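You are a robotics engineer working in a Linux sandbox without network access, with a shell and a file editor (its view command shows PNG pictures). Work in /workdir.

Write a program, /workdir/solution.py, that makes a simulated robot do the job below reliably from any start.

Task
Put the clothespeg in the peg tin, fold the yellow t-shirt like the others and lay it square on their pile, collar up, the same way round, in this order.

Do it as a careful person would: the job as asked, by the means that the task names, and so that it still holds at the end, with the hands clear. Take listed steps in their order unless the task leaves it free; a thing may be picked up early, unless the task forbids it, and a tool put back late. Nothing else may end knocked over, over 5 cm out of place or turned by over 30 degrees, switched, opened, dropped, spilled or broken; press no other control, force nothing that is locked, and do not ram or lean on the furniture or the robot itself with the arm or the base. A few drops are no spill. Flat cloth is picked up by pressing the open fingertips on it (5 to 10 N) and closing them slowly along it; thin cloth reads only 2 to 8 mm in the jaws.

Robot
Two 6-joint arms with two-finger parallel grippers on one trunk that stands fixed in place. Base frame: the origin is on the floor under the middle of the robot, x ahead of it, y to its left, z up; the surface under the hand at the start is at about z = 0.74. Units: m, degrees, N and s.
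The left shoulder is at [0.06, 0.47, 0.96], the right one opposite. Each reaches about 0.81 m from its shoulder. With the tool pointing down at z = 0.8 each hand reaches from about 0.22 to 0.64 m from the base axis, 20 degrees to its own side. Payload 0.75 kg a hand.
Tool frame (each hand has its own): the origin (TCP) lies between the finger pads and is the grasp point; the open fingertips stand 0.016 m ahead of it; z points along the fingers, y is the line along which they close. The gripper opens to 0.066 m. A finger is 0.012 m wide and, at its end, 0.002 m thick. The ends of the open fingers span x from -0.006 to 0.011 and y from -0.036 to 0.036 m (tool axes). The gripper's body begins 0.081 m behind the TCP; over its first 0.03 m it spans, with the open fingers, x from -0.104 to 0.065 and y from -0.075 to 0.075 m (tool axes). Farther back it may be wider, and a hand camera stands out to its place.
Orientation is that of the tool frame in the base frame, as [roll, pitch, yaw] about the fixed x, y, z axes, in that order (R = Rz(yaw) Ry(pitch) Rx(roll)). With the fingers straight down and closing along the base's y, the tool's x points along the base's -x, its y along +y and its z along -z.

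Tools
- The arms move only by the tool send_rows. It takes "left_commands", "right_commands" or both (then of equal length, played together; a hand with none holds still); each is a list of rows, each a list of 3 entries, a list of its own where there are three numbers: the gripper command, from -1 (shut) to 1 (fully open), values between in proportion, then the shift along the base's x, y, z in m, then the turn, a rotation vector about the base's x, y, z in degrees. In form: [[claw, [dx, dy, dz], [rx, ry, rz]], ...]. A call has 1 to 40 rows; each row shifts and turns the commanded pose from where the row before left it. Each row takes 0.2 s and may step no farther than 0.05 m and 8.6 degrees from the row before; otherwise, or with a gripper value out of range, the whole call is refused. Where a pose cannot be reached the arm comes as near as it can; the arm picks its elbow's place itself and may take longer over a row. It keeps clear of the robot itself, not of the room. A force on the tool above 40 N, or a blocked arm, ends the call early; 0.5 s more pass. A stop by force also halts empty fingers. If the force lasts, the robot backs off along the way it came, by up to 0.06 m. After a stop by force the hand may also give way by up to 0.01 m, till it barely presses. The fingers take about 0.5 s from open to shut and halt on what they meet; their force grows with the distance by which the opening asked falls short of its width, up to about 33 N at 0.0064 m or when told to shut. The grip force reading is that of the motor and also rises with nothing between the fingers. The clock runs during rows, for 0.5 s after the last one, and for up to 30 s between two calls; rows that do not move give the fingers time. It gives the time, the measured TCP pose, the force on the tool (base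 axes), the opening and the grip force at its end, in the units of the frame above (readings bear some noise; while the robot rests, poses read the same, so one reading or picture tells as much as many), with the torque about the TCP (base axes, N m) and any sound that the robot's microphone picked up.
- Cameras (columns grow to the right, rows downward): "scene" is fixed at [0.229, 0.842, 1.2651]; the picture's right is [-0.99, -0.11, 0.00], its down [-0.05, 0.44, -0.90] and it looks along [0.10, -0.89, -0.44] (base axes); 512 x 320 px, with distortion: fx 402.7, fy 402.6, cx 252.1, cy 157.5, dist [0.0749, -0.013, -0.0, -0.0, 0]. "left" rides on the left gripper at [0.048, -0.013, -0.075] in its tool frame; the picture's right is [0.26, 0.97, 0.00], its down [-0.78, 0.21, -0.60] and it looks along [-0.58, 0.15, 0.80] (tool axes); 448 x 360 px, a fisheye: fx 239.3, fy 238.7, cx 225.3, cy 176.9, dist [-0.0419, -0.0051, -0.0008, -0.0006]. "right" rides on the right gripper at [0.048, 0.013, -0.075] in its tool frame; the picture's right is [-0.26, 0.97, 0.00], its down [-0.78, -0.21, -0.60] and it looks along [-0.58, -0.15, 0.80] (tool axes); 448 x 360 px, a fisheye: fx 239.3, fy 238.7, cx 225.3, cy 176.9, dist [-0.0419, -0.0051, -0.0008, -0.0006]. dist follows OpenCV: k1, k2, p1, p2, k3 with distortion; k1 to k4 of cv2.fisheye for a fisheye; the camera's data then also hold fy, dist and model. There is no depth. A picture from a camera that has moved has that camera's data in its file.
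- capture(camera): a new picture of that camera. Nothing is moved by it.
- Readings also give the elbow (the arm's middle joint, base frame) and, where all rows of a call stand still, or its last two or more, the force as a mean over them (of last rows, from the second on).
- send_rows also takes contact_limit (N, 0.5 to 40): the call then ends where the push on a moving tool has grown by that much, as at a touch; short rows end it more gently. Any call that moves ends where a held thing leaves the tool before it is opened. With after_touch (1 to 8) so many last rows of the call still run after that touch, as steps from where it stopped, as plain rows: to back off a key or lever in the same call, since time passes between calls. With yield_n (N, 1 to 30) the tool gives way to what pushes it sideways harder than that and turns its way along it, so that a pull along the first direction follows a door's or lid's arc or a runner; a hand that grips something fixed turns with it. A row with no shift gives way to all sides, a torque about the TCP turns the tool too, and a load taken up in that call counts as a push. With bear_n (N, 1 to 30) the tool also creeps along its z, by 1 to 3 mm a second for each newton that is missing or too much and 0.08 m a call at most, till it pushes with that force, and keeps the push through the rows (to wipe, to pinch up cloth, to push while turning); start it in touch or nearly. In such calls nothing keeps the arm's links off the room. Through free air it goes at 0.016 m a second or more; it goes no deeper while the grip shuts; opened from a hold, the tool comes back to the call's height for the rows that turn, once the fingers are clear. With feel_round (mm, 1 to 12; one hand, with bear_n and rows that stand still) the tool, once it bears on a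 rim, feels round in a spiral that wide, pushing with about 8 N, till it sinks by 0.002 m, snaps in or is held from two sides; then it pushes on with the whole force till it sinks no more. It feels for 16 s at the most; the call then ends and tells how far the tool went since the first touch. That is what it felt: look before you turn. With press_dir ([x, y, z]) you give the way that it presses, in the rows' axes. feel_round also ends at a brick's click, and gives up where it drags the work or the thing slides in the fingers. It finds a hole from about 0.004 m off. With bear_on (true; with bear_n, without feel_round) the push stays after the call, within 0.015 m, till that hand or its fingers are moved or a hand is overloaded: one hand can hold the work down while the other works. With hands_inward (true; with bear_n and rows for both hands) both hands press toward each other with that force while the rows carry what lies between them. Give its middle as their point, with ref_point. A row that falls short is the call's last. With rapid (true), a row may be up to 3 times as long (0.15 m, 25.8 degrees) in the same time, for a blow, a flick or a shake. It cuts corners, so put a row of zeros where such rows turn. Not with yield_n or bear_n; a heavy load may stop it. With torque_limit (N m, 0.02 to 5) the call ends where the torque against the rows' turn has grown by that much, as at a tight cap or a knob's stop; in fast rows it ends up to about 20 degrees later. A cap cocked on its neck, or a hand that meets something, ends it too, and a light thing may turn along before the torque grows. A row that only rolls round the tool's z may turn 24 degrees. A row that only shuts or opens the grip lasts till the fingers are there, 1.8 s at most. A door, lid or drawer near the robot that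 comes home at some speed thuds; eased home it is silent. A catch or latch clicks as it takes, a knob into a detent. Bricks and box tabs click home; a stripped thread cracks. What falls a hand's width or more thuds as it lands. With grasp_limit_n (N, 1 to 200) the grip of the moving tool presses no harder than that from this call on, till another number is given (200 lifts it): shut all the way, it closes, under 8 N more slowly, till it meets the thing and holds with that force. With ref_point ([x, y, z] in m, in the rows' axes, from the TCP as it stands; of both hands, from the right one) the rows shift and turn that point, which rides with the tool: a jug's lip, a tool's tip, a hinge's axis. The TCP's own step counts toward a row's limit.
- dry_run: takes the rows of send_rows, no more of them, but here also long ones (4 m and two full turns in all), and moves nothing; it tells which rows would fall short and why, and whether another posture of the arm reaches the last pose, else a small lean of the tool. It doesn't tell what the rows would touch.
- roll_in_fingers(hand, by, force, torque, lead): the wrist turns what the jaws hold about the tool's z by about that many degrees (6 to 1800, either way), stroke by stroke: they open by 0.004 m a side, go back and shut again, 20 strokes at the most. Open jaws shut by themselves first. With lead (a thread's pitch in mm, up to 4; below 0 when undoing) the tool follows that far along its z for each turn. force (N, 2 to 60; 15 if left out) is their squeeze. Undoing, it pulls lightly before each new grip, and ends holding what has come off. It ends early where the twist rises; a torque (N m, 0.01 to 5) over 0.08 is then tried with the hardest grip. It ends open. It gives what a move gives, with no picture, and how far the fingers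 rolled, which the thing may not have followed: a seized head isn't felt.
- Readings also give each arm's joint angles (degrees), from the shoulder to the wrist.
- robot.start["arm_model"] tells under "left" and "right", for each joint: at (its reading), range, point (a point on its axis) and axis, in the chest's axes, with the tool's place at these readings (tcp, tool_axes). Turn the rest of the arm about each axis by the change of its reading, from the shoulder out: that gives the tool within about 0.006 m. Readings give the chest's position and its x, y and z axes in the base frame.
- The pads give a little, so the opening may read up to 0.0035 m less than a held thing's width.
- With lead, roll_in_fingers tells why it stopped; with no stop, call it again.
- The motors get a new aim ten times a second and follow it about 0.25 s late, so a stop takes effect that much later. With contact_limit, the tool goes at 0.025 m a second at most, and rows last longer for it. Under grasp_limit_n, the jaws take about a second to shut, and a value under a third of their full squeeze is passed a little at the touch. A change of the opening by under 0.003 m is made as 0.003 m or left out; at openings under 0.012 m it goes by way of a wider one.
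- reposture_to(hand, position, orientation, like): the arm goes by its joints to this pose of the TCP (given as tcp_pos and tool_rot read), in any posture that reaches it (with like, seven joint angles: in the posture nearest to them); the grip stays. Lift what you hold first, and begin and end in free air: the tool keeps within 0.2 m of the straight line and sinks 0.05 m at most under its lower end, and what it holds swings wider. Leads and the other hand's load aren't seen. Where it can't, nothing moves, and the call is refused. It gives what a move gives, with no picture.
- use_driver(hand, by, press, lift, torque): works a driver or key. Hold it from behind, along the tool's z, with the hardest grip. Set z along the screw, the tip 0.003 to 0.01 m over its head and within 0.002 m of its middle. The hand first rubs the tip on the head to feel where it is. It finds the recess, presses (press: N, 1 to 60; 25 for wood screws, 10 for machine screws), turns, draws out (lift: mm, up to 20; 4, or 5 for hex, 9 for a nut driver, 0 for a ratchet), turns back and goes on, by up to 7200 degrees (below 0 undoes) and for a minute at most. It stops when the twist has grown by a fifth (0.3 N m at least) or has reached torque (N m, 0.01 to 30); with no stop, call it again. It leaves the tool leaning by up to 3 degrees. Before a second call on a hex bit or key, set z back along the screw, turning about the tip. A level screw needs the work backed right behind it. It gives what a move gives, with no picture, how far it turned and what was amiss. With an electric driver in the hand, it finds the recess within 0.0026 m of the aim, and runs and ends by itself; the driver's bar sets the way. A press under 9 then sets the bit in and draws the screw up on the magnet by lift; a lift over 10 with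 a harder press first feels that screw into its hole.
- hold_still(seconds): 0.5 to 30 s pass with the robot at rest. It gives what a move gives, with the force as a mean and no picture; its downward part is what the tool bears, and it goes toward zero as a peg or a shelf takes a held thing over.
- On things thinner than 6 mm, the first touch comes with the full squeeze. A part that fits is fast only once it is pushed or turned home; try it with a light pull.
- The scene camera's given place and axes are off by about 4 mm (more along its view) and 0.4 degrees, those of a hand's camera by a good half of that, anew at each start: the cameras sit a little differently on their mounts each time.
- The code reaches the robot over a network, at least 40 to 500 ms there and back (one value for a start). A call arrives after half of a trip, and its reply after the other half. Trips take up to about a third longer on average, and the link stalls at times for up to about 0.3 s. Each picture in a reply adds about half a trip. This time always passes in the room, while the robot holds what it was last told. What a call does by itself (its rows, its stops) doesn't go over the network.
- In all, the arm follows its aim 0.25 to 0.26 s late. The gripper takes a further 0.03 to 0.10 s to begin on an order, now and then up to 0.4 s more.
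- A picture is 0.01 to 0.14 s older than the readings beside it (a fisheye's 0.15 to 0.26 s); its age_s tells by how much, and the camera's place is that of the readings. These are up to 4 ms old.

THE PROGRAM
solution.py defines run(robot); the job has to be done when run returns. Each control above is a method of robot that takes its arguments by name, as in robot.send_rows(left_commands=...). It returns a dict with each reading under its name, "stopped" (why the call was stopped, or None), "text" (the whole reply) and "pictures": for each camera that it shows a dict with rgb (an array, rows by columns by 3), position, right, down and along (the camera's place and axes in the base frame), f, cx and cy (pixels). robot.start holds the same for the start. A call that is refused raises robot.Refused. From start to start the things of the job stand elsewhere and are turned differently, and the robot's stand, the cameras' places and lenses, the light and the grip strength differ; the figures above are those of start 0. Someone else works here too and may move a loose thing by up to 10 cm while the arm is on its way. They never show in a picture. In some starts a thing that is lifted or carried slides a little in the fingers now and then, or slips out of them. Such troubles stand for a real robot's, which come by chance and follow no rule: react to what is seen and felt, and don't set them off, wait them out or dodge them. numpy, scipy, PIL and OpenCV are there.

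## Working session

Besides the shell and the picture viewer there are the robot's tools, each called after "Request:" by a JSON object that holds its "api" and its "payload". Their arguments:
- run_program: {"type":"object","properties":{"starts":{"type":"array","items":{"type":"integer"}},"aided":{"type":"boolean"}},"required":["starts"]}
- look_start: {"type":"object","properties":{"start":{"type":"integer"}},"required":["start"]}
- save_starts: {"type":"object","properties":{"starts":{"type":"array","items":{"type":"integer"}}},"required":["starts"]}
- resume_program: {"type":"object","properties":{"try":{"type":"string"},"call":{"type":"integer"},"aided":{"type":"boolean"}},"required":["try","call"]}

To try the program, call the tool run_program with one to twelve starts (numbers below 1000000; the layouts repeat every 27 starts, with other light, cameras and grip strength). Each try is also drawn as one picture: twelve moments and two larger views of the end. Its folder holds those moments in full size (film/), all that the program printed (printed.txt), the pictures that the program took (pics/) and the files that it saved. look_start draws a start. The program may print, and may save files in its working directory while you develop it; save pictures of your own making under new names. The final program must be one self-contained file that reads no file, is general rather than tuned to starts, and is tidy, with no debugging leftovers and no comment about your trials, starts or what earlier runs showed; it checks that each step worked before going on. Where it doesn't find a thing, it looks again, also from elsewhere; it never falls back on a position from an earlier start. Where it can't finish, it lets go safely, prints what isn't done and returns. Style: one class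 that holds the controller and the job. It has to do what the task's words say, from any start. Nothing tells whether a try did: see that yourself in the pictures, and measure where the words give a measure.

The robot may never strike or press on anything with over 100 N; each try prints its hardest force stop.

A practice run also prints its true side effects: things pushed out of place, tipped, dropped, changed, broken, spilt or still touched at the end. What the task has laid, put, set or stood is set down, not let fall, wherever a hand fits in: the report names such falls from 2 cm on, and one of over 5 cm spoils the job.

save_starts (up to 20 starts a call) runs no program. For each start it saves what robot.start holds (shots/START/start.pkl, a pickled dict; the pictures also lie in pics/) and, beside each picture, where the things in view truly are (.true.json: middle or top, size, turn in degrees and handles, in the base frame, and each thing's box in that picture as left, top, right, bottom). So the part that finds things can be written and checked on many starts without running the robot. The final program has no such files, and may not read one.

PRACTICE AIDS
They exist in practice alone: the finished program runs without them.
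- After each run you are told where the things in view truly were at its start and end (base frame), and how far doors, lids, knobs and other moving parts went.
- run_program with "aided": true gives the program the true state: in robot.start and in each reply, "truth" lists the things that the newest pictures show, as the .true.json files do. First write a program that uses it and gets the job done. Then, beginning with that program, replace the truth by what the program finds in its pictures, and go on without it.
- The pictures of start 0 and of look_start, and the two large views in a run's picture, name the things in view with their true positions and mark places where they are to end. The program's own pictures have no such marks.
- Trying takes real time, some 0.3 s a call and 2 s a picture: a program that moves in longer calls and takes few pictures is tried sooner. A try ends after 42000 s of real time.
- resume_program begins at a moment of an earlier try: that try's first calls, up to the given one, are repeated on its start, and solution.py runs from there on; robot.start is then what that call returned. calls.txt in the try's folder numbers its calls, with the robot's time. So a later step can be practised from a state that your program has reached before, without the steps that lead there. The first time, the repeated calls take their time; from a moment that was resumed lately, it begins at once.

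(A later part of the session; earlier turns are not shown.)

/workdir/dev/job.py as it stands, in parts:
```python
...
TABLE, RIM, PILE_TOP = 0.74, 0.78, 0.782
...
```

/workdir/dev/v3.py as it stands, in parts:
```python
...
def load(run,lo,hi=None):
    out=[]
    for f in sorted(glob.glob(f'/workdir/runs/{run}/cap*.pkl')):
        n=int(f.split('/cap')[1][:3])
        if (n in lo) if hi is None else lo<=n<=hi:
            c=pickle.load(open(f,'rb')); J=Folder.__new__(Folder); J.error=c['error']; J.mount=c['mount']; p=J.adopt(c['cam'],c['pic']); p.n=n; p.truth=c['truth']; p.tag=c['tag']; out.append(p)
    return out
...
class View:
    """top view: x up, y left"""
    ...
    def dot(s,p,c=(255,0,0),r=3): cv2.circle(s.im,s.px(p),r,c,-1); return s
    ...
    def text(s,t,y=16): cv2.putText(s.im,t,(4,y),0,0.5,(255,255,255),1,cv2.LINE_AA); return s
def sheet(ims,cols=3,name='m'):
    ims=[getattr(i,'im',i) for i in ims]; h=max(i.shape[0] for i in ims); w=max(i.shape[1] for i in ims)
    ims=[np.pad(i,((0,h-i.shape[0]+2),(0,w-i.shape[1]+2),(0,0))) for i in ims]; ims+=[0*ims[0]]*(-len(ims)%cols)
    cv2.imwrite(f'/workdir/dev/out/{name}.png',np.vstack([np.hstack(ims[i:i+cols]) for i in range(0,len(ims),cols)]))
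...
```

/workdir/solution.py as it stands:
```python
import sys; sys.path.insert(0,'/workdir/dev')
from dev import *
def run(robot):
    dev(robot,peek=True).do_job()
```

View /workdir/runs/019_start0/film.png

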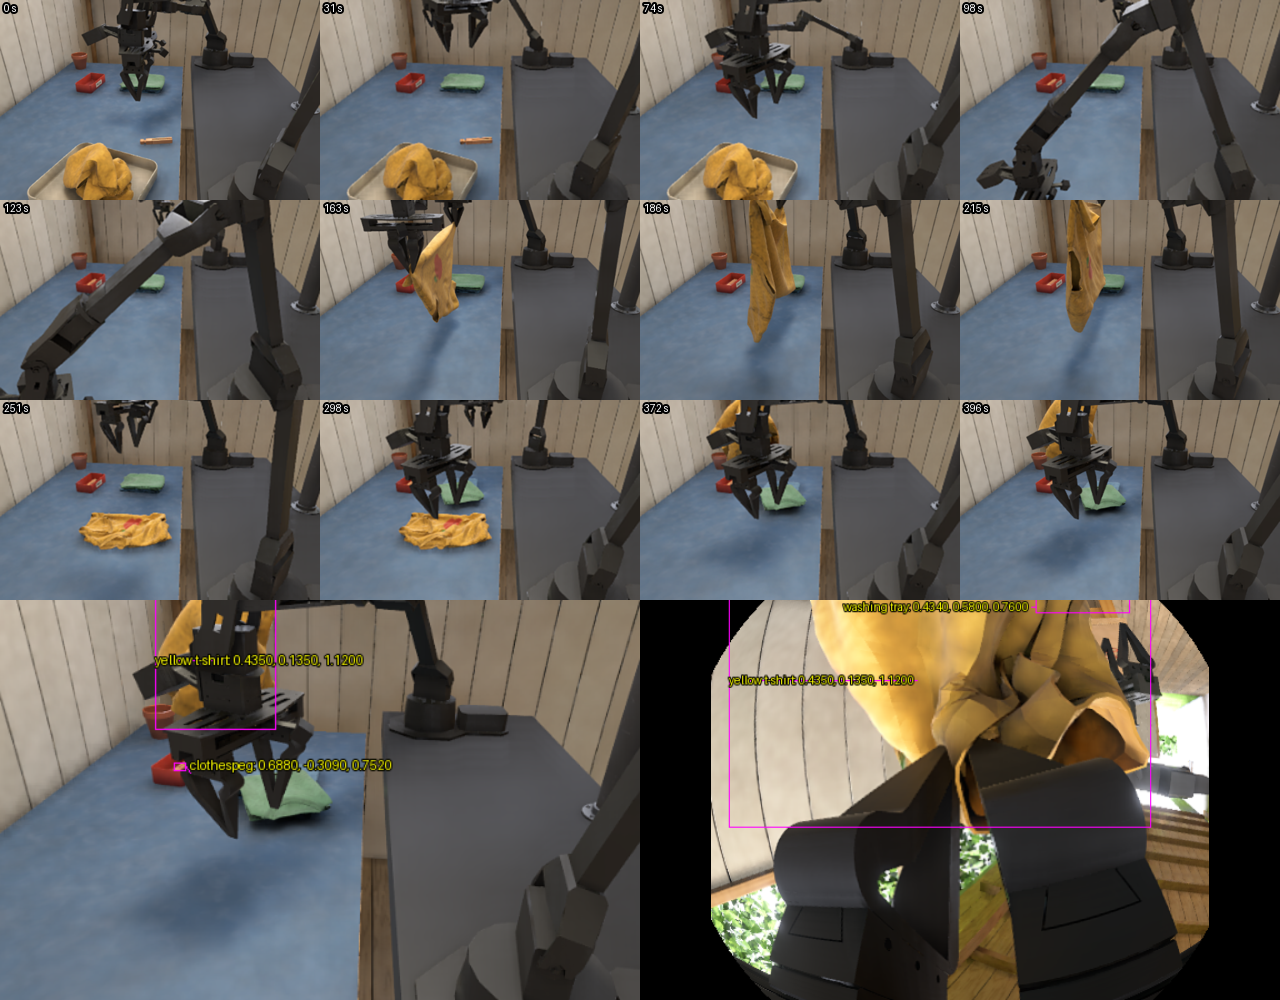

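```bash
cd /workdir/dev; cat > stages.py <<'E'
"""top views of every look_down of a run"""
from v3 import *
import re
def groups(run):
    fs=sorted(glob.glob(f'/workdir/runs/{run}/cap*.pkl')); G=[]
    for f in fs:
        m=re.match(r'cap(\d+)_([a-z]+)_(.*)\.pkl',f.split('/')[-1]); n,cam,tag=int(m[1]),m[2],m[3]
        if tag.split('.')[-1] in('advance','read_halved','finish','verify'):
            if G and G[-1][0]==tag and n-G[-1][1][-1]<=2: G[-1][1].append(n)
            else: G.append([tag,[n]])
    return G
def show(run,skip=0,res=0.0018):
    out=[]
    for tag,ns in groups(run)[skip:]:
        P=load(run,ns); t=P[-1].truth.get('yellow t-shirt',{})
        onpile=tag.endswith(('finish','verify'))
        V=View(P,z=PILE_TOP+0.015 if onpile else TABLE+0.006,xr=(0.2,0.8),yr=(-0.45,0.25) if onpile else (-0.25,0.45),res=res).text('%s %d %s %.2f'%(run[4:],ns[0],tag[-12:],t.get('lies_open',0)))
        for i,c in enumerate(t.get('own_corners',[])): V.dot(c,(255,0,0) if i<2 else (0,0,255),2)
        out.append(V)
    return out
if __name__=='__main__':
    ims=[]
    for a in sys.argv[1:]:
        run,_,skip=a.partition(':'); ims+=show(run,int(skip or 0))
    sheet(ims,4)
E
python3 stages.py 019_start0:1 019_start21:1
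```

```text
(no output)
```

View /workdir/dev/out/m.png

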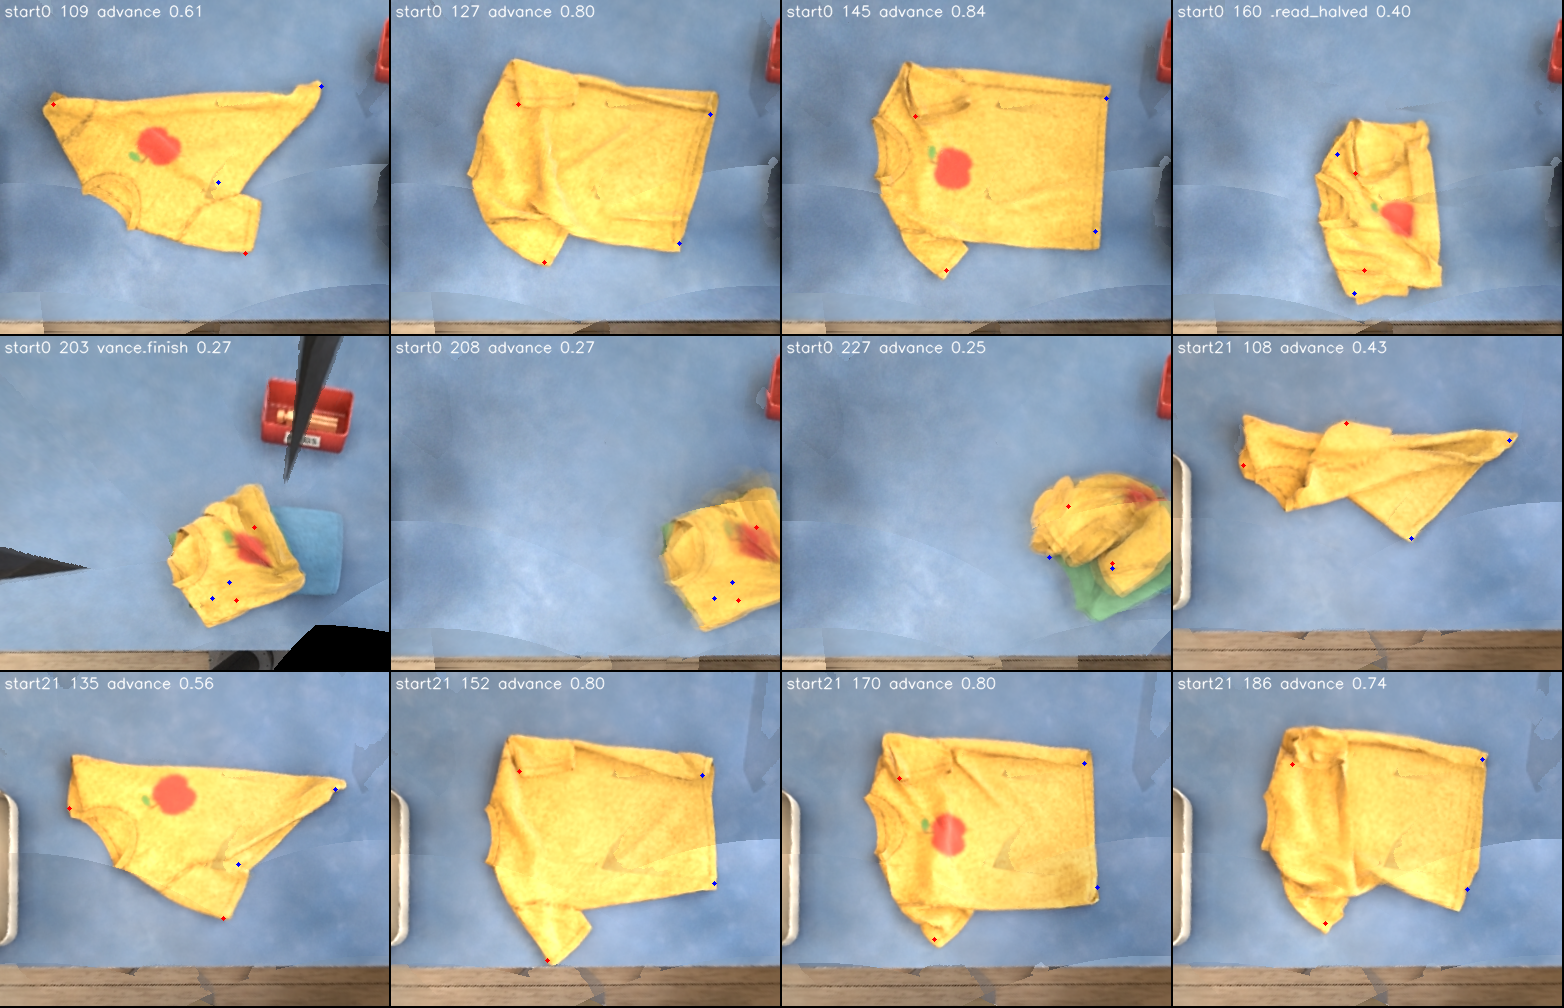

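```bash
cd /workdir/runs; awk '/> halve/{p=1} p' 019_start0/log.txt | head -110 | cut -c1-250 | grep -v "^ *= pile_in\|find_pile \[.*rows" | sed 's/real [0-9]*\/\([0-9]*\)/t\1/; s/The call[^.]*\.//' 
```

```text
  > halve [<spots={left:[0.625, 0.068] right:[0.426, 0.091]} yaws={left:-35.429 right:28.525} angle=90.000>]
   > pinch [{left:[0.625, 0.068] right:[0.426, 0.091]} {left:-35.429 right:28.525} 0.050]
#151 halve.pinch [232.5 s,9 rows,t2456]  | l [0.618,0.073,0.799] e[-2,3,-5] lean 32 F[0,-1,2] w49.8 | r [0.42,0.087,0.799] e[-1,-2,5] lean 27 F[0,1,1] w49.8
#152 halve.pinch [234.7 s,5 rows,t2495]  | l [0.618,0.072,0.745] e[6,-3,15] lean 35 F[0,1,14] w3.4 | r [0.42,0.086,0.745] e[7,-2,16] lean 29 F[-3,-6,9] w3.8
#153 halve.pinch [235.6 s,1 rows,t2518]  | l [0.618,0.072,0.791] e[-6,5,-28] lean 30 F[6,-6,-2] w3.4 | r [0.42,0.086,0.791] e[3,-10,-18] lean 26 F[6,8,-2] w3.4
   > hoist [{left:[0.544, 0.15, 1.0] right:[0.336, 0.15, 1.0]}]
#154 halve.hoist [237.9 s,7 rows,t2569]  | l [0.541,0.152,1.016] e[-2,-4,-26] lean 10 F[-1,0,-2] w3.4 | r [0.33,0.142,1.013] e[6,-2,-21] lean 35 F[0,-2,-3] w3.4
#156 advance.halve [239.3 s,2 rows,t2600]  | l [0.543,0.195,0.996] e[-1,-3,-7] lean 4 F[-2,2,-1] w3.4 | r [0.329,0.185,0.991] e[7,-4,1] lean 47 F[1,0,1] w3.4
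#157 advance.halve [242.5 s,11 rows,t2667]  | l [0.539,0.004,0.777] e[-7,4,-10] lean 22 F[-7,6,3] w3.4 | r [0.336,0.0,0.778] e[1,-7,-9] lean 1 F[6,6,-2] w3.4
#158 advance.halve [248.6 s,3 rows,t2786]  | l [0.539,0.004,0.857] e[-6,5,-32] lean 21 F[0,-1,-3] w25.3 | r [0.336,0.0,0.858] e[-2,-8,-14] lean 2 F[1,-1,-2] w25.3
  > finish [90.000]
   > read_halved [90.000]
#159 finish.read_halved [251.1 s,9 rows,t2794]  | l [0.37,0.24,1.12] e[1,-4,-12] lean 1 F[1,-1,-1] w65.4 | r [0.37,-0.1,1.12] e[1,3,1] lean 3 F[-4,-5,-4] w65.4
#162 finish.read_halved [253.1 s,3 rows,t2802]  | l [0.5,0.26,1.08] e[-2,-1,-6] lean 9 F[-5,3,-3] w65.4 | r [0.5,-0.12,1.08] e[1,0,1] lean 16 F[-6,-5,-3] w65.4
    = read_halved <frame=[0.44, -0.234, 96.358] fold=0.212 mask=arr(220, 400) top=left> (cpu 0.4)
      true yellow t-shirt [0.42,0.072,0.752] [[0.273,0.125,0.748],[0.523,0.154,0.743],[0.488,0.122,0.759],[0.314,0.107,0.745]] [0.44,0.185,0.746] 0.785 0.4
      true folded green t-shirt [0.425,-0.335,0.771] -91.0
      true folded blue t-shirt [0.435,-0.344,0.75] -93.0
   > fetch_pile [<frame=[0.44, -0.234, 96.358] fold=0.212 mask=arr(220, 400) top=left>]
      best_push [('right', '[0.372, -0.246, 269.965]', '[0.368, -0.416, 307.208]'), np.float64(5.1)] (cpu 0.0)
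    > push [right arr(14, 3)]
#166 fetch_pile.push [264.3 s,12 rows,t2838]  | l [0.34,0.42,1.04] e[2,-3,-2] lean 1 F[3,-1,1] w65.4 | r [0.372,-0.205,0.758] e[0,-1,9] lean 21 F[0,0,2] w65.4
#167 fetch_pile.push [268.1 s,15 rows,t2853]  | r [0.343,-0.383,0.885] e[-4,-4,2] lean 22 F[-1,1,-2] w65.4
    > find_pile [[0.462, -0.457, 37.208]]
     = find_pile pics2 (cpu 0.3)
      true folded green t-shirt [0.465,-0.456,0.771] -52.0
      true folded blue t-shirt [0.474,-0.456,0.75] -56.0
      best_push [('right', '[0.559, -0.5, 127.908]', '[0.523, -0.429, 145.096]'), np.float64(3.9)] (cpu 0.0)
    > push [right arr(7, 3)]
#172 fetch_pile.push [277.8 s,12 rows,t2886]  | l [0.34,0.42,1.04] e[1,-2,-3] lean 1 F[2,0,1] w65.4 | r [0.584,-0.532,0.758] e[-2,2,7] lean 22 F[0,0,1] w65.4
#173 fetch_pile.push [280.7 s,11 rows,t2899]  | r [0.557,-0.452,0.885] e[-5,3,-10] lean 23 F[0,0,-2] w65.4
    > find_pile [[0.42, -0.418, 55.096]]
     = find_pile pics2 (cpu 0.3)
      true folded green t-shirt [0.413,-0.401,0.771] -31.0
      true folded blue t-shirt [0.417,-0.395,0.75] -35.0
      best_push [('right', '[0.39, -0.525, 60.082]', '[0.503, -0.284, 120.243]'), np.float64(2.9)] (cpu 0.0)
    > push [right arr(22, 3)]
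#178 fetch_pile.push [287.4 s,9 rows,t2921]  | l [0.34,0.42,1.04] e[0,-2,-2] lean 1 F[1,0,0] w65.4 | r [0.369,-0.56,0.758] e[0,1,10] lean 23 F[1,0,1] w65.4
#179 fetch_pile.push [292.4 s,21 rows,t2948]  | r [0.524,-0.319,0.885] e[-6,1,-10] lean 24 F[-1,0,-2] w65.4
    > find_pile [[0.411, -0.206, 120.243]]
     = find_pile pics2 (cpu 0.2)
      true folded green t-shirt [0.418,-0.208,0.771] 26.0
      true folded blue t-shirt [0.439,-0.306,0.75] -2.0
      best_push [('right', '[0.506, -0.294, 116.424]', '[0.506, -0.281, 119.289]'), np.float64(2.1)] (cpu 0.0)
    > push [right [[0.506, -0.294, 116.424], [0.506, -0.281, 119.289]]]
#184 fetch_pile.push [302.2 s,18 rows,t2980]  | l [0.34,0.42,1.04] e[0,-1,-3] lean 1 F[1,0,0] w65.4 | r [0.524,-0.331,0.758] e[-1,0,18] lean 21 F[-5,-3,15] w65.9
#185 fetch_pile.push [304.1 s,6 rows,t2987]  | l [0.34,0.42,1.04] e[0,-1,-3] lean 1 F[1,-1,0] w65.4 | r [0.533,-0.349,0.758] e[0,-1,18] lean 21 F[-4,-2,15] w65.9
#186 fetch_pile.push [306.4 s,8 rows,t2997]  | r [0.526,-0.317,0.885] e[-6,1,-10] lean 22 F[0,1,-2] w65.4
    > find_pile [[0.415, -0.201, 119.289]]
     = find_pile pics2 (cpu 0.2)
      true folded green t-shirt [0.405,-0.158,0.771] 25.0
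      true folded blue t-shirt [0.429,-0.259,0.75] -4.0
   > drape [<frame=[0.44, -0.234, 96.358] fold=0.212 mask=arr(220, 400) top=left>]
    > pinch [{left:[0.315, 0.127] right:[0.33, -0.008]} {left:-83.642 right:-83.642} 0.060 0.742 0.010]
#191 drape.pinch [316.1 s,19 rows,t3027]  | l [0.314,0.131,0.802] e[1,0,2] lean 15 F[0,0,1] w60.3 | r [0.33,-0.009,0.803] e[2,-2,9] lean 3 F[0,0,1] w60.3
#192 drape.pinch [317.9 s,5 rows,t3063]  | l [0.312,0.133,0.746] e[8,-4,13] lean 17 F[-1,4,19] w5.7 | r [0.327,-0.01,0.747] e[1,1,15] lean 3 F[-2,-3,12] w6.6
#193 drape.pinch [319.5 s,2 rows,t3117]  | l [0.312,0.133,0.794] e[-2,5,-8] lean 15 F[2,-2,-2] w3.8 | r [0.327,-0.01,0.795] e[-4,-8,-11] lean 0 F[0,1,-3] w4.5
    > hoist [{left:[0.355, 0.13, 1.132] right:[0.37, -0.011, 1.132]}]
#194 drape.hoist [322.2 s,9 rows,t3189]  | l [0.355,0.13,1.148] e[-1,-3,-5] lean 3 F[-4,5,-4] w3.8 | r [0.367,-0.018,1.146] e[1,3,0] lean 24 F[-5,-5,-5] w4.5
    > hoist [{left:[0.336, -0.129, 1.137] right:[0.399, -0.26, 1.137]}]
#196 drape.hoist [325.2 s,9 rows,t3266]  | l [0.33,-0.118,1.148] e[2,-2,-12] lean 48 F[0,0,0] w3.6 | r [0.399,-0.26,1.153] e[4,5,1] lean 1 F[5,4,3] w4.3
#198 finish.drape [327.8 s,7 rows,t3332]  | l [0.457,-0.061,0.979] e[-2,1,-12] lean 30 F[-6,6,-2] w3.6 | r [0.525,-0.199,0.981] e[-3,2,0] lean 1 F[-8,-4,-3] w4.3
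#199 finish.drape [330.2 s,8 rows,t3399]  | l [0.308,-0.136,0.823] e[-1,5,-10] lean 19 F[-3,8,1] w3.6 | r [0.373,-0.272,0.824] e[-2,-2,4] lean 1 F[3,2,-2] w4.3
#200 finish.drape [336.8 s,3 rows,t3538]  | l [0.308,-0.136,0.903] e[0,3,-26] lean 20 F[4,-7,0] w29.5 | r [0.373,-0.272,0.904] e[-4,-4,-3] lean 2 F[0,0,-2] w30.2
#201 advance.finish [340.1 s,13 rows,t3559]  | l [0.34,0.42,1.04] e[-2,-3,-8] lean 1 F[1,0,-2] w65.7
#202 advance.finish [343.2 s,12 rows,t3567]  | r [0.362,-0.184,1.06] e[0,-3,3] lean 1 F[-4,-3,-2] w65.9
#204 advance.finish [344.9 s,4 rows,t3572]  | r [0.347,-0.254,1.06] e[2,2,2] lean 2 F[4,3,2] w65.9
   = flaws [its front does not show] (cpu 0.2)
      true yellow t-shirt [0.405,-0.179,0.802] [[0.329,-0.132,0.79],[0.358,-0.163,0.787],[0.457,-0.207,0.782],[0.324,-0.174,0.794]] [0.397,-0.047,0.79] 0.853 0.27
      true folded green t-shirt [0.405,-0.158,0.771] 25.0
      true folded blue t-shirt [0.429,-0.259,0.75] -4.0
   ! finish the shirt is not neat: its front does not show
  ! advance the shirt is not neat: its front does not show
 > set_down 
#206 set_down [347.0 s,3 rows,t3578]  | l [0.34,0.42,1.12] e[-2,-2,-4] lean 1 F[-3,0,-3] w54.6 | r [0.347,-0.254,1.14] e[0,0,3] lean 2 F[-4,-2,-3] w55.0
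 > advance 
#207 advance [348.5 s,4 rows,t3582]  | l [0.37,0.24,1.12] e[-1,1,-5] lean 0 F[-4,2,-2] w65.7 | r [0.37,-0.1,1.12] e[0,-1,2] lean 3 F[-5,-6,-5] w65.9
#210 advance [350.4 s,3 rows,t3589]  | l [0.5,0.26,1.08] e[-4,0,-8] lean 9 F[-6,2,-3] w65.7 | r [0.5,-0.12,1.08] e[2,-2,4] lean 16 F[1,1,2] w65.9
#214 advance [353.0 s,4 rows,t3600]  | r [0.354,-0.193,1.06] e[6,2,1] lean 1 F[4,3,2] w65.9
#216 advance [354.8 s,4 rows,t3606]  | r [0.338,-0.263,1.06] e[3,3,3] lean 2 F[3,2,1] w65.9
  > lift_heap [pics2]
#218 advance.lift_heap [356.9 s,5 rows,t3613]  | l [0.34,0.42,1.04] e[2,-4,-1] lean 1 F[3,0,2] w65.7 | r [0.396,-0.172,0.92] e[-2,-6,3] lean 2 F[-3,-2,-1] w65.9
#219 advance.lift_heap [360.4 s,5 rows,t3666]  | r [0.396,-0.172,0.825] e[1,-3,7] lean 1 F[0,-1,1] w1.7
#220 advance.lift_heap [361.9 s,2 rows,t3694]  | r [0.396,-0.172,0.825] e[1,-3,7] lean 1 F[1,0,1] w65.9
#221 advance.lift_heap [368.0 s,3 rows,t3829]  | r [0.396,-0.172,0.815] e[0,-4,7] lean 1 F[-1,-2,1] w7.1
   = lift_heap right (cpu 0.3)
  > set_down 
   > trail [right 0.420 0.150]
#222 set_down.trail [371.8 s,15 rows,t3906]  | l [0.34,0.42,1.04] e[0,-2,-3] lean 1 F[2,-1,0] w65.7 | r [0.41,0.1,1.22] e[5,1,-7] lean 64 F[-3,-5,-3] w7.1
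#223 set_down.trail [374.9 s,12 rows,t3971]  | r [0.46,-0.14,0.9] e[-1,-1,-8] lean 3 F[6,6,-1] w7.0
#224 advance.set_down [376.3 s,3 rows,t4001]  | r [0.48,-0.19,0.79] e[-1,9,17] lean 2 F[-1,1,14] w7.1
#225 advance.set_down [378.0 s,3 rows,t4046]  | l [0.34,0.42,1.12] e[-2,-2,-4] lean 1 F[-3,0,-2] w54.6 | r [0.48,-0.19,0.87] e[-5,-4,-12] lean 3 F[0,0,-2] w54.9
  = advance False (cpu 0.9)
 > advance 
#226 advance [380.1 s,7 rows,t4064]  | l [0.37,0.24,1.12] e[0,0,-5] lean 0 F[-4,3,-3] w65.7 | r [0.37,-0.1,1.12] e[1,0,2] lean 3 F[-6,-6,-3] w65.9
#229 advance [381.9 s,3 rows,t4071]  | l [0.5,0.26,1.08] e[-4,0,-7] lean 9 F[-4,2,-2] w65.7 | r [0.5,-0.12,1.08] e[0,0,1] lean 16 F[-4,-3,-2] w65.9
#233 advance [384.5 s,3 rows,t4080]  | r [0.403,-0.158,1.06] e[5,1,-3] lean 1 F[5,4,2] w65.9
#235 advance [386.2 s,4 rows,t4085]  | r [0.386,-0.227,1.06] e[2,2,-1] lean 2 F[5,4,2] w65.9
```

```bash
cd /workdir/dev; python3 stages.py 019_start21:6 019_start12:1
```

```text
(no output)
```

View /workdir/dev/out/m.png

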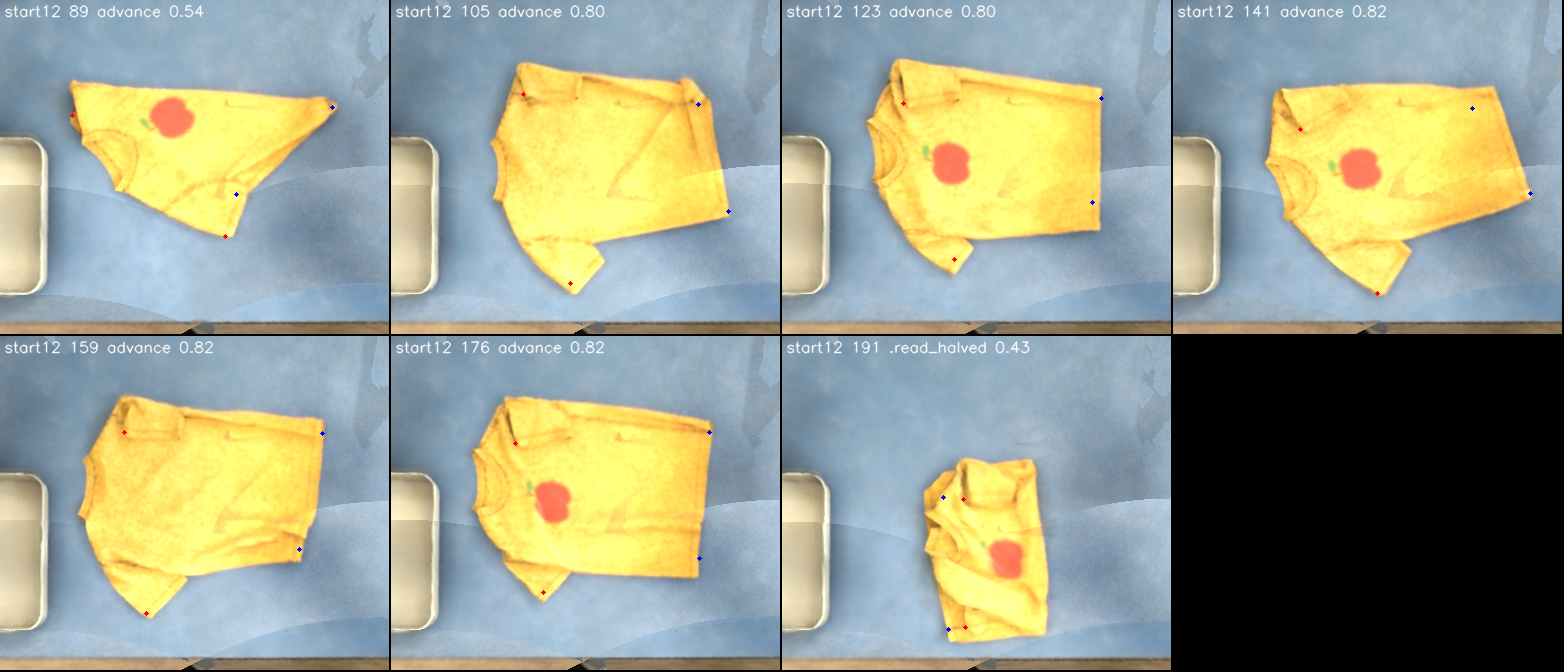

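```bash
cd /workdir/runs; for r in $(ls | head -20); do echo "$r calls=$(wc -l < $r/calls.txt) $(ls $r | grep -v '^cap\|\.sav' | tr '\n' ' ' | cut -c1-200)"; done; wc -l ../dev/exp.py ../dev/exp2.py ../dev/devjob.py; cat ../dev/exp2.py | cut -c1-220 | head -90
```

```text
002_start1 calls= pics 
004_start0 calls=17 calls.txt film.png printed.txt solution.py 
005_start2 calls=27 calls.txt film.png log.pkl printed.txt solution.py 
005_start21 calls=27 calls.txt film.png log.pkl printed.txt solution.py 
005_start8 calls=27 calls.txt film.png log.pkl printed.txt solution.py 
006_start0 calls=50 calls.txt film.png log.txt printed.txt solution.py 
006_start1 calls=34 calls.txt film.png log.txt printed.txt solution.py 
006_start12 calls=42 calls.txt film.png log.txt printed.txt solution.py 
006_start2 calls=50 calls.txt film.png log.txt printed.txt solution.py 
006_start21 calls=34 calls.txt film.png log.txt printed.txt solution.py 
006_start7 calls=49 calls.txt film.png log.txt printed.txt solution.py 
007_start22 calls=142 calls.txt film.png log.txt moves.pkl printed.txt solution.py 
007_start24 calls=6 calls.txt film.png log.txt moves.pkl printed.txt solution.py 
007_start4 calls=137 calls.txt film.png log.txt moves.pkl printed.txt solution.py 
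008_start19 calls=76 calls.txt film.png log.txt printed.txt solution.py 
008_start21 calls=59 calls.txt film.png log.txt printed.txt solution.py 
008_start7 calls=74 calls.txt film.png log.txt printed.txt solution.py 
009_start19 calls=126 calls.txt film.png log.txt printed.txt solution.py 
010_start21 calls=124 calls.txt film.png log.txt printed.txt solution.py 
011_start1 calls=85 calls.txt film.png log.txt printed.txt solution.py 
   50 ../dev/exp.py
  140 ../dev/exp2.py
  113 ../dev/devjob.py
  303 total
from exp import *
def hinge(v): return np.maximum(v,0)
def stance(tips,yaws,give=(20,25,6),seed=None):
    """Tool orientations near the wished ones that are in reach and keep the hands clear of each other and of the stand."""
    hands=list(tips)
    def poses(x):
        out={}
        for h,(twist,along,across) in zip(hands,x.reshape(-1,3)):
            yaw=yaws[h]; R=leaning(across,yaw+90)@tool(yaw+twist,along,yaw); out[h]=(np.asarray(tips[h])-R[:,2]*FINGERTIP,R)
        return out
    def faults(x):
        P=poses(x); B={h:hull(h,*P[h]) for h in hands}; f=[]
        for h in hands:
            b=B[h]; q=np.degrees(inverse(h,*P[h]))
            p,R=P[h]; f+=[np.linalg.norm(p-R[:,2]*HAND-shoulder(h))-REACH+0.003,(q[4]-118)*0.002,(q[1]-66)*0.0015,(22-q[4])*0.001,(abs(q[5])-168)*0.001,
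                0.015-np.min(np.hypot(hinge(b[:,0]-0.2),hinge(b[:,2]-0.83))-b[:,3]),TABLE+0.012-np.min((b[:,2]-b[:,3])[:11])]
        if len(hands)==2: f.append(0.018-clearance(*B.values()))
        return hinge(np.array(f))
    w=np.tile(give,len(hands)); x=np.zeros(3*len(hands)) if seed is None else seed
    for soft in (0.01,0.003,0.001):
        x=least_squares(lambda x:np.r_[(x-100)/w,faults(x-100)/soft],x+100,x_scale=10,diff_step=2e-3,max_nfev=15).x-100
    return {h:dict(p=p,R=R) for h,(p,R) in poses(x).items()},x,faults(x).max()
def near_yaw(h,p,closing): az=heading(h,p); return az+wrap(closing-90-az,180)
class Exp2(Exp):
    def tips(s,h): return s.aim[h].p+s.aim[h].R[:,2]*FINGERTIP
    def grab(s,pts,yaws,opening=0.045,press=0.007,z=TABLE,give=(20,25,5)):
        st,x,f=stance({h:at(pts[h],z) for h in pts},yaws,give); s.say('   stance',x.round().tolist(),round(f,4)); s.seed=x
        s.pinch({h:(pts[h],st[h]['R']) for h in pts},opening=opening,press=press,z=z)
    def path(s,*way,give=(25,25,20),**kw):
        legs=[]
        for tips,yaws in way:
            st,s.seed,f=stance(tips,yaws,give,s.seed); legs.append({**st,**kw})
            if f>0.002: s.say('   stance fault',round(f,4),s.seed.round().tolist(),tips)
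        return s.move(*legs)
    def letgo(s,w=0.03,up=0.08):
        s.move({h:dict(grip=grip_for(w)) for h in SIDE},{h:dict(p=s.aim[h].p+[0,0,up]) for h in SIDE})
    def roles(s,a): return ('left','right',1) if np.sin(np.radians(a))>0 else ('right','left',-1)
    def flip(s,o,a,hem_y,xc=0.52,sleeve=(0.33,0.205),opening=0.04):
        k=1 if toward(a+90)[0]<0 else -1; top,hem,d=s.roles(a)
        P={top:np.array(sleeve),hem:np.array([0.02,0.14])}; pts={h:placed(P[h]*[1,k],o,a) for h in SIDE}
        s.grab(pts,{h:near_yaw(h,pts[h],a+90) for h in SIDE},opening)
        hold={h:P[h][1]-opening/2+0.008 for h in SIDE}; y={h:hem_y+d*P[h][0] for h in SIDE}; yaws={'left':-90,'right':90}
        def hang(x,drop,spread=0.008): return {h:np.array([x,y[h]+spread*SIDE[h],TABLE+0.25+hold[h]+drop]) for h in SIDE},yaws
        s.tag('lift'); s.seed=None; x0=xc-0.25
        s.move({h:dict(p=at(s.aim[h].p,0.85)) for h in SIDE})
        s.path(hang(0.40,0.06,-0.005),hang(x0,0.04)); s.shoot('scene'); s.report()
        s.tag('lay')
        s.path(hang(x0,0.0),hang(x0+0.15,-0.14),hang(x0+0.31,-0.29),({h:np.array([xc+hold[h]-0.008,y[h]+0.005*SIDE[h],TABLE+0.025]) for h in SIDE},yaws))
        s.letgo(0.04)
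    def profile(s,o,a):
        Q=(MAP[s.mask]-o)@about(2,np.radians(a))[:2,:2]
        rows=[(u,Q[abs(Q[:,0]-u)<0.006,1]) for u in (0.02,0.1,0.19,0.28,0.34,0.38)]
        s.say('   profile',np.percentile(Q[:,0],[0.2,99.8]).round(3),[(u,round(v.min(),3),round(v.max(),3)) for u,v in rows if len(v)]); return Q
    def strip(s,o,a,hem_y,near=0.31,opening=0.05,over=0.02):
        k=1 if toward(a+90)[0]<0 else -1; top,hem,d=s.roles(a)
        U={top:0.383,hem:0.02}; pts={h:placed([U[h],0.093*k],o,a) for h in SIDE}
        s.grab(pts,{h:near_yaw(h,pts[h],a+90) for h in SIDE},opening,press=0.008)
        y={h:hem_y+d*U[h] for h in SIDE}; yaws={'left':-90,'right':90}; far=near+0.186
        def line(x,z,spread=0.007): return {h:np.array([x,y[h]+spread*SIDE[h],TABLE+z]) for h in SIDE},yaws
        s.tag('lift'); s.seed=None
        s.move({h:dict(p=at(s.aim[h].p,0.85)) for h in SIDE})
        s.path(line(far-0.13,0.39,0.002),line(far-0.142,0.36)); s.shoot('scene'); s.report()
        s.tag('drape'); s.path(line(far-0.135,0.325),line(far+0.003,0.192),step=0.035); s.shoot('scene'); s.report()
        s.path(line(far-0.09,0.12),line(near+0.008,0.016),step=0.035); s.shoot('scene')
        s.letgo(0.03)
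    def pile(s):
        s.tag('pile'); g=s.T.get('folded green t-shirt',{'centre':[0.42,-0.3]})['centre']
        s.move({'right':dict(p=[0.38,g[1],1.08],R=tool(0),grip=1)}); s.shoot('right'); s.shoot('scene')
        s.say('   pile',*[(s.T[n]['centre'],s.T[n]['yaw']+90) for n in('folded green t-shirt','folded blue t-shirt')])
        g=s.T['folded green t-shirt']; return np.array(g['centre'][:2]),g['yaw']+90
    def push(s,C,b,C2,b2,k):
        h='right'; d=unit(C2-C); n=toward(b+90*k); off=np.clip(-0.095*(d@toward(b))/max(d@n,0.5),-0.05,0.05)
        def pose(t,back=0,z=0.764):
            c=C+(C2-C)*t; a=b+(b2-b)*t; return {h:dict(p=at(c-toward(a+90*k)*(0.103+back)+toward(a)*off,z),R=tool(a+90),grip=1)}
        s.tag('push'); s.move(pose(0,0.035,0.87),pose(0,0.035),*[{**pose(t),'step':0.02} for t in np.linspace(0,1,5)],pose(1,0.03),pose(1,0.03,0.9))
    def strip_frame(s):
        (cy,cx),(w,l),ang=cv2.minAreaRect(MAP[s.mask][:,::-1].astype(np.float32)); 
        P=MAP[s.mask]; v=np.linalg.svd(P-P.mean(0),full_matrices=False)[2][0]; a=90+wrap(bearing(v)-90,180)
        Q=P@about(2,np.radians(a))[:2,:2]; hi=np.percentile(Q[:,0],99.8); lo=np.percentile(Q[:,0],0.2)
        v=Q[abs(Q[:,0]-(hi-0.229))<0.02,1]; s.say('   strip',round(a),lo,hi,v.min(),v.max())
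        return placed([hi-0.42,(v.min()+v.max())/2],0,a),a,v.max()-v.min()
    def pinch(s,goals,opening=0.06,press=0.007,z=TABLE,rows=3):
        shift=getattr(s,'shift',None) or {h:np.zeros(3) for h in goals}; s.shift=None
        tip=lambda h,d: at(goals[h][0],z+d)-goals[h][1][:,2]*FINGERTIP
        s.tag('hover'); s.move({h:dict(p=tip(h,0.11)-shift[h],R=goals[h][1],grip=grip_for(opening)) for h in goals},{h:dict(p=tip(h,0.045)-shift[h]) for h in goals})
        miss={h:np.clip(s.pose(h)[0]-tip(h,0.045)+shift[h],-0.015,0.015)*[1,1,0]+at(toward(heading(h,goals[h][0])),0)*0.003 for h in goals}
        s.tag('pinch'); s.move({h:dict(p=tip(h,0.002)-miss[h]-shift[h]) for h in goals},{h:dict(p=tip(h,0.002-press)-miss[h]-shift[h]) for h in goals},
              {**{h:dict(p=tip(h,-0.001-press)-miss[h],grip=-1) for h in goals},'rows':rows,'gently':True})
    def carry(s,M,a,w,C,b,top,kind,length=0.226):
        """M: middle of the fold; a: where the collar points."""bash: 002_start1/calls.txt: No such file or directory
```

```bash
cd /workdir/runs; sed -n 90,140p ../dev/exp2.py | cut -c1-240; for r in 013 014 015 016; do echo "== $r"; cat ${r}_start21/solution.py | cut -c1-200; done
```

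```text
        """M: middle of the fold; a: where the collar points."""
        half=w/2-0.02; opening={'edge':0.056,'pleat':0.064,'fold':0.056}[kind]
        def pair(c,a,z,more=0): return {h:at(c+toward(a+90)*(half+more)*SIDE[h],z) for h in SIDE},{h:a+s.roll0[h] for h in SIDE}
        s.roll0={h:{'edge':0,'fold':90,'pleat':-90*np.sign(a)}[kind] for h in SIDE}
        pts,yaws=pair(M,a,0)
        s.grab({h:pts[h][:2] for h in SIDE},yaws,opening,0.009,z=TABLE+0.002,give=(20,25,8))
        if min(s.width(h) for h in SIDE)<0.0012: s.say('EMPTY'); s.letgo(); s.look('empty'); return False
        s.tag('raise'); hang=length-0.012*(kind!='edge'); up=top+hang+0.045
        s.path(pair(M,a,0.79),pair(M,a,0.86,0.004)); s.shoot('scene'); s.path(pair(M,a,up,0.004)); s.shoot('scene'); s.report()
        far=C+toward(b)*0.115; s.tag('turn')
        s.path(*[pair(M+(far-M)*t,a+(b-a)*t,up,0.004) for t in (0.25,0.5,0.75,1)]); s.shoot('scene'); s.report()
        s.tag('down')
        s.path(*[pair(far-toward(b)*d,b,top+z,0.004) for d,z in((-0.005,hang+0.01),(0.07,hang-0.05),(0.15,hang-0.135),(hang,0.028))],step=0.03); s.shoot('scene'); s.report()
        s.move({h:dict(grip=grip_for(0.025)) for h in SIDE},{h:dict(p=s.aim[h].p+[0,0.01*SIDE[h],0.06]) for h in SIDE},{h:dict(p=s.aim[h].p+[0.02,0.06*SIDE[h],0.16]) for h in SIDE}); return True
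    def bundle(s,z):
        m=shirt_mask(s.pics,z); P=MAP[m]; lo,hi=np.percentile(P,0.3,0),np.percentile(P,99.7,0)
        near=P[P[:,0]<lo[0]+0.04]; s.say('   bundle',lo,hi,hi-lo,m.sum()*CELL**2)
        return np.array([np.percentile(P[:,0],2),(near[:,1].min()+near[:,1].max())/2]),np.ptp(near[:,1])
    def halve(s,M,a,w,way,opening=0.064):
        half=w/2-0.02
        def pair(d,z,more=0.003): return {h:at(M+toward(a)*d+toward(a+90)*(half+more)*SIDE[h],TABLE+z) for h in SIDE},{h:0 for h in SIDE}
        pts,yaws=pair(0,0,0)
        s.grab({h:pts[h][:2] for h in SIDE},yaws,opening,0.009,z=TABLE+0.002,give=(20,25,8))
        if min(s.width(h) for h in SIDE)<0.0012: s.say('EMPTY'); s.letgo(); return False
        for part in way:
            s.tag('halve'); s.path(*[pair(*p) for p in part],step=0.035); s.shoot('scene'); s.report()
        s.move({h:dict(grip=grip_for(0.025)) for h in SIDE},{h:dict(p=s.aim[h].p+[0,0,0.07]) for h in SIDE},{h:dict(p=s.aim[h].p+[0,0.08*SIDE[h],0.18]) for h in SIDE}); return True
    def wide(s,o,a,end,half=0.1,line=0.198,yaws={'left':-30,'right':35}):
        M=placed([line,0],o,a)
        def pair(c,z,more=0.004): return {h:at(np.array(c)+toward(a-90)*(half+more)*SIDE[h],TABLE+z) for h in SIDE},yaws
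        pts,_=pair(M,0,0); s.grab({h:pts[h][:2] for h in SIDE},yaws,0.05,0.008,give=(20,25,5))
        if min(s.width(h) for h in SIDE)<0.0012: s.say('EMPTY'); s.letgo(); return False
        e=np.array(end); u=toward(a); s.tag('wide'); s.path(pair(M,0.08),pair(e+u*0.16,0.27),pair(e+u*0.21,0.25)); s.shoot('scene'); s.report()
        s.path(pair(e+u*0.21,0.215),pair(e+u*0.13,0.155),pair(e+u*0.05,0.075),pair(e,0.022),step=0.035); s.shoot('scene')
        s.letgo(0.025); return True
    def tuck(s,o,a,U,near=0.32,opening=0.06,top=TABLE):
        k=1 if toward(a+90)[0]<0 else -1
        pts={h:placed([U[h],0.093*k],o,a) for h in SIDE}
        for press in (0.009,0.013):
            s.grab(pts,{h:a for h in SIDE},opening,press=press,z=TABLE+0.002)
            if min(s.width(h) for h in SIDE)>0.005: break
            s.letgo(0.06,0.05)
        else: s.grab(pts,{h:a for h in SIDE},opening,press=0.011,z=TABLE+0.002)
        y={h:pts[h][1] for h in SIDE}; yaws={'left':90,'right':90}; far=near+0.186
        def line(x,z,spread=0.005): return {h:np.array([x,y[h]+spread*SIDE[h],top+z]) for h in SIDE},yaws
        s.tag('tuck'); s.seed=None
        s.move({h:dict(p=at(s.aim[h].p,0.85)) for h in SIDE})
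        s.path(line(far-0.13,0.39,0.002),line(far-0.142,0.36)); s.shoot('scene'); s.report()
        s.path(line(far-0.135,0.325),line(far+0.0,0.195),step=0.035); s.shoot('scene'); s.report()
        s.path(line(far-0.09,0.125),line(near+0.008,0.026),step=0.035); s.shoot('scene')
        s.letgo(0.03)
== 013
import sys; sys.path.insert(0,'/workdir/dev')
from exp2 import *
def run(robot):
    s=Exp2(robot,'/workdir/runs/012_start21/flat.sav'); s.mid=0.03
    s.strip(np.array([0.498,-0.18]),90,-0.17,near=0.32); s.look('strip'); s.save('strip'); o,a,w=s.strip_frame(); s.profile(o,a)
    s.carry(placed([0.42-0.226,0],o,a),a,w,np.array([0.43,0.07]),0,0.74,'edge'); s.mid=0.07; s.look('bundle'); s.save('bundle')
    M,w=s.bundle(0.755); s.move(s.park('left')); C,b=s.pile(); s.push(C,b,np.array([0.42,-0.15]),0,1); C2,b2=s.pile(); s.save('pushed')
    s.carry(M+[0.018,0],0,w,C2,b2,0.782,'fold'); s.mid=-0.1; s.look('end',hands=('right',)); s.bundle(0.80); s.save('end')
== 014
import sys; sys.path.insert(0,'/workdir/dev')
from exp2 import *
def run(robot):
    s=Exp2(robot,'/workdir/runs/013_start21/strip.sav'); s.mid=0.07
    o,a,w=s.strip_frame()
    if s.carry(placed([0.42-0.226,0],o,a),a,w,np.array([0.43,0.07]),0,0.74,'pleat'): s.look('bundle'); s.bundle(0.755); s.save('bundle')
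== 015
import sys; sys.path.insert(0,'/workdir/dev')
from exp2 import *
def run(robot):
    s=Exp2(robot,'/workdir/runs/013_start21/strip.sav'); s.mid=-0.03
    o,a,w=s.strip_frame()
    s.halve(placed([0.42-0.226,0],o,a),a,w,[[(0.0,0.06),(0.05,0.16)],[(-0.06,0.14)],[(-0.15,0.09)],[(-0.235,0.045)]]); s.look('bundle'); s.bundle(0.755); s.save('bundle')
== 016
import sys; sys.path.insert(0,'/workdir/dev')
from exp2 import *
def run(robot):
    s=Exp2(robot,'/workdir/runs/012_start21/flat.sav'); s.mid=0.05
    if not s.wide(np.array([0.498,-0.18]),90,(0.46,-0.02)): return
    s.look('half'); s.save('half'); o,a,iou,_=s.fit(); Q=s.profile(o,a)
    lo=Q[abs(abs(Q[:,1])-0.093)<0.01,0].min(); s.say('   fold at',lo)
    s.tuck(o,a,{'left':0.376,'right':lo+0.022}); s.look('bundle'); s.bundle(0.757); s.save('bundle')
```

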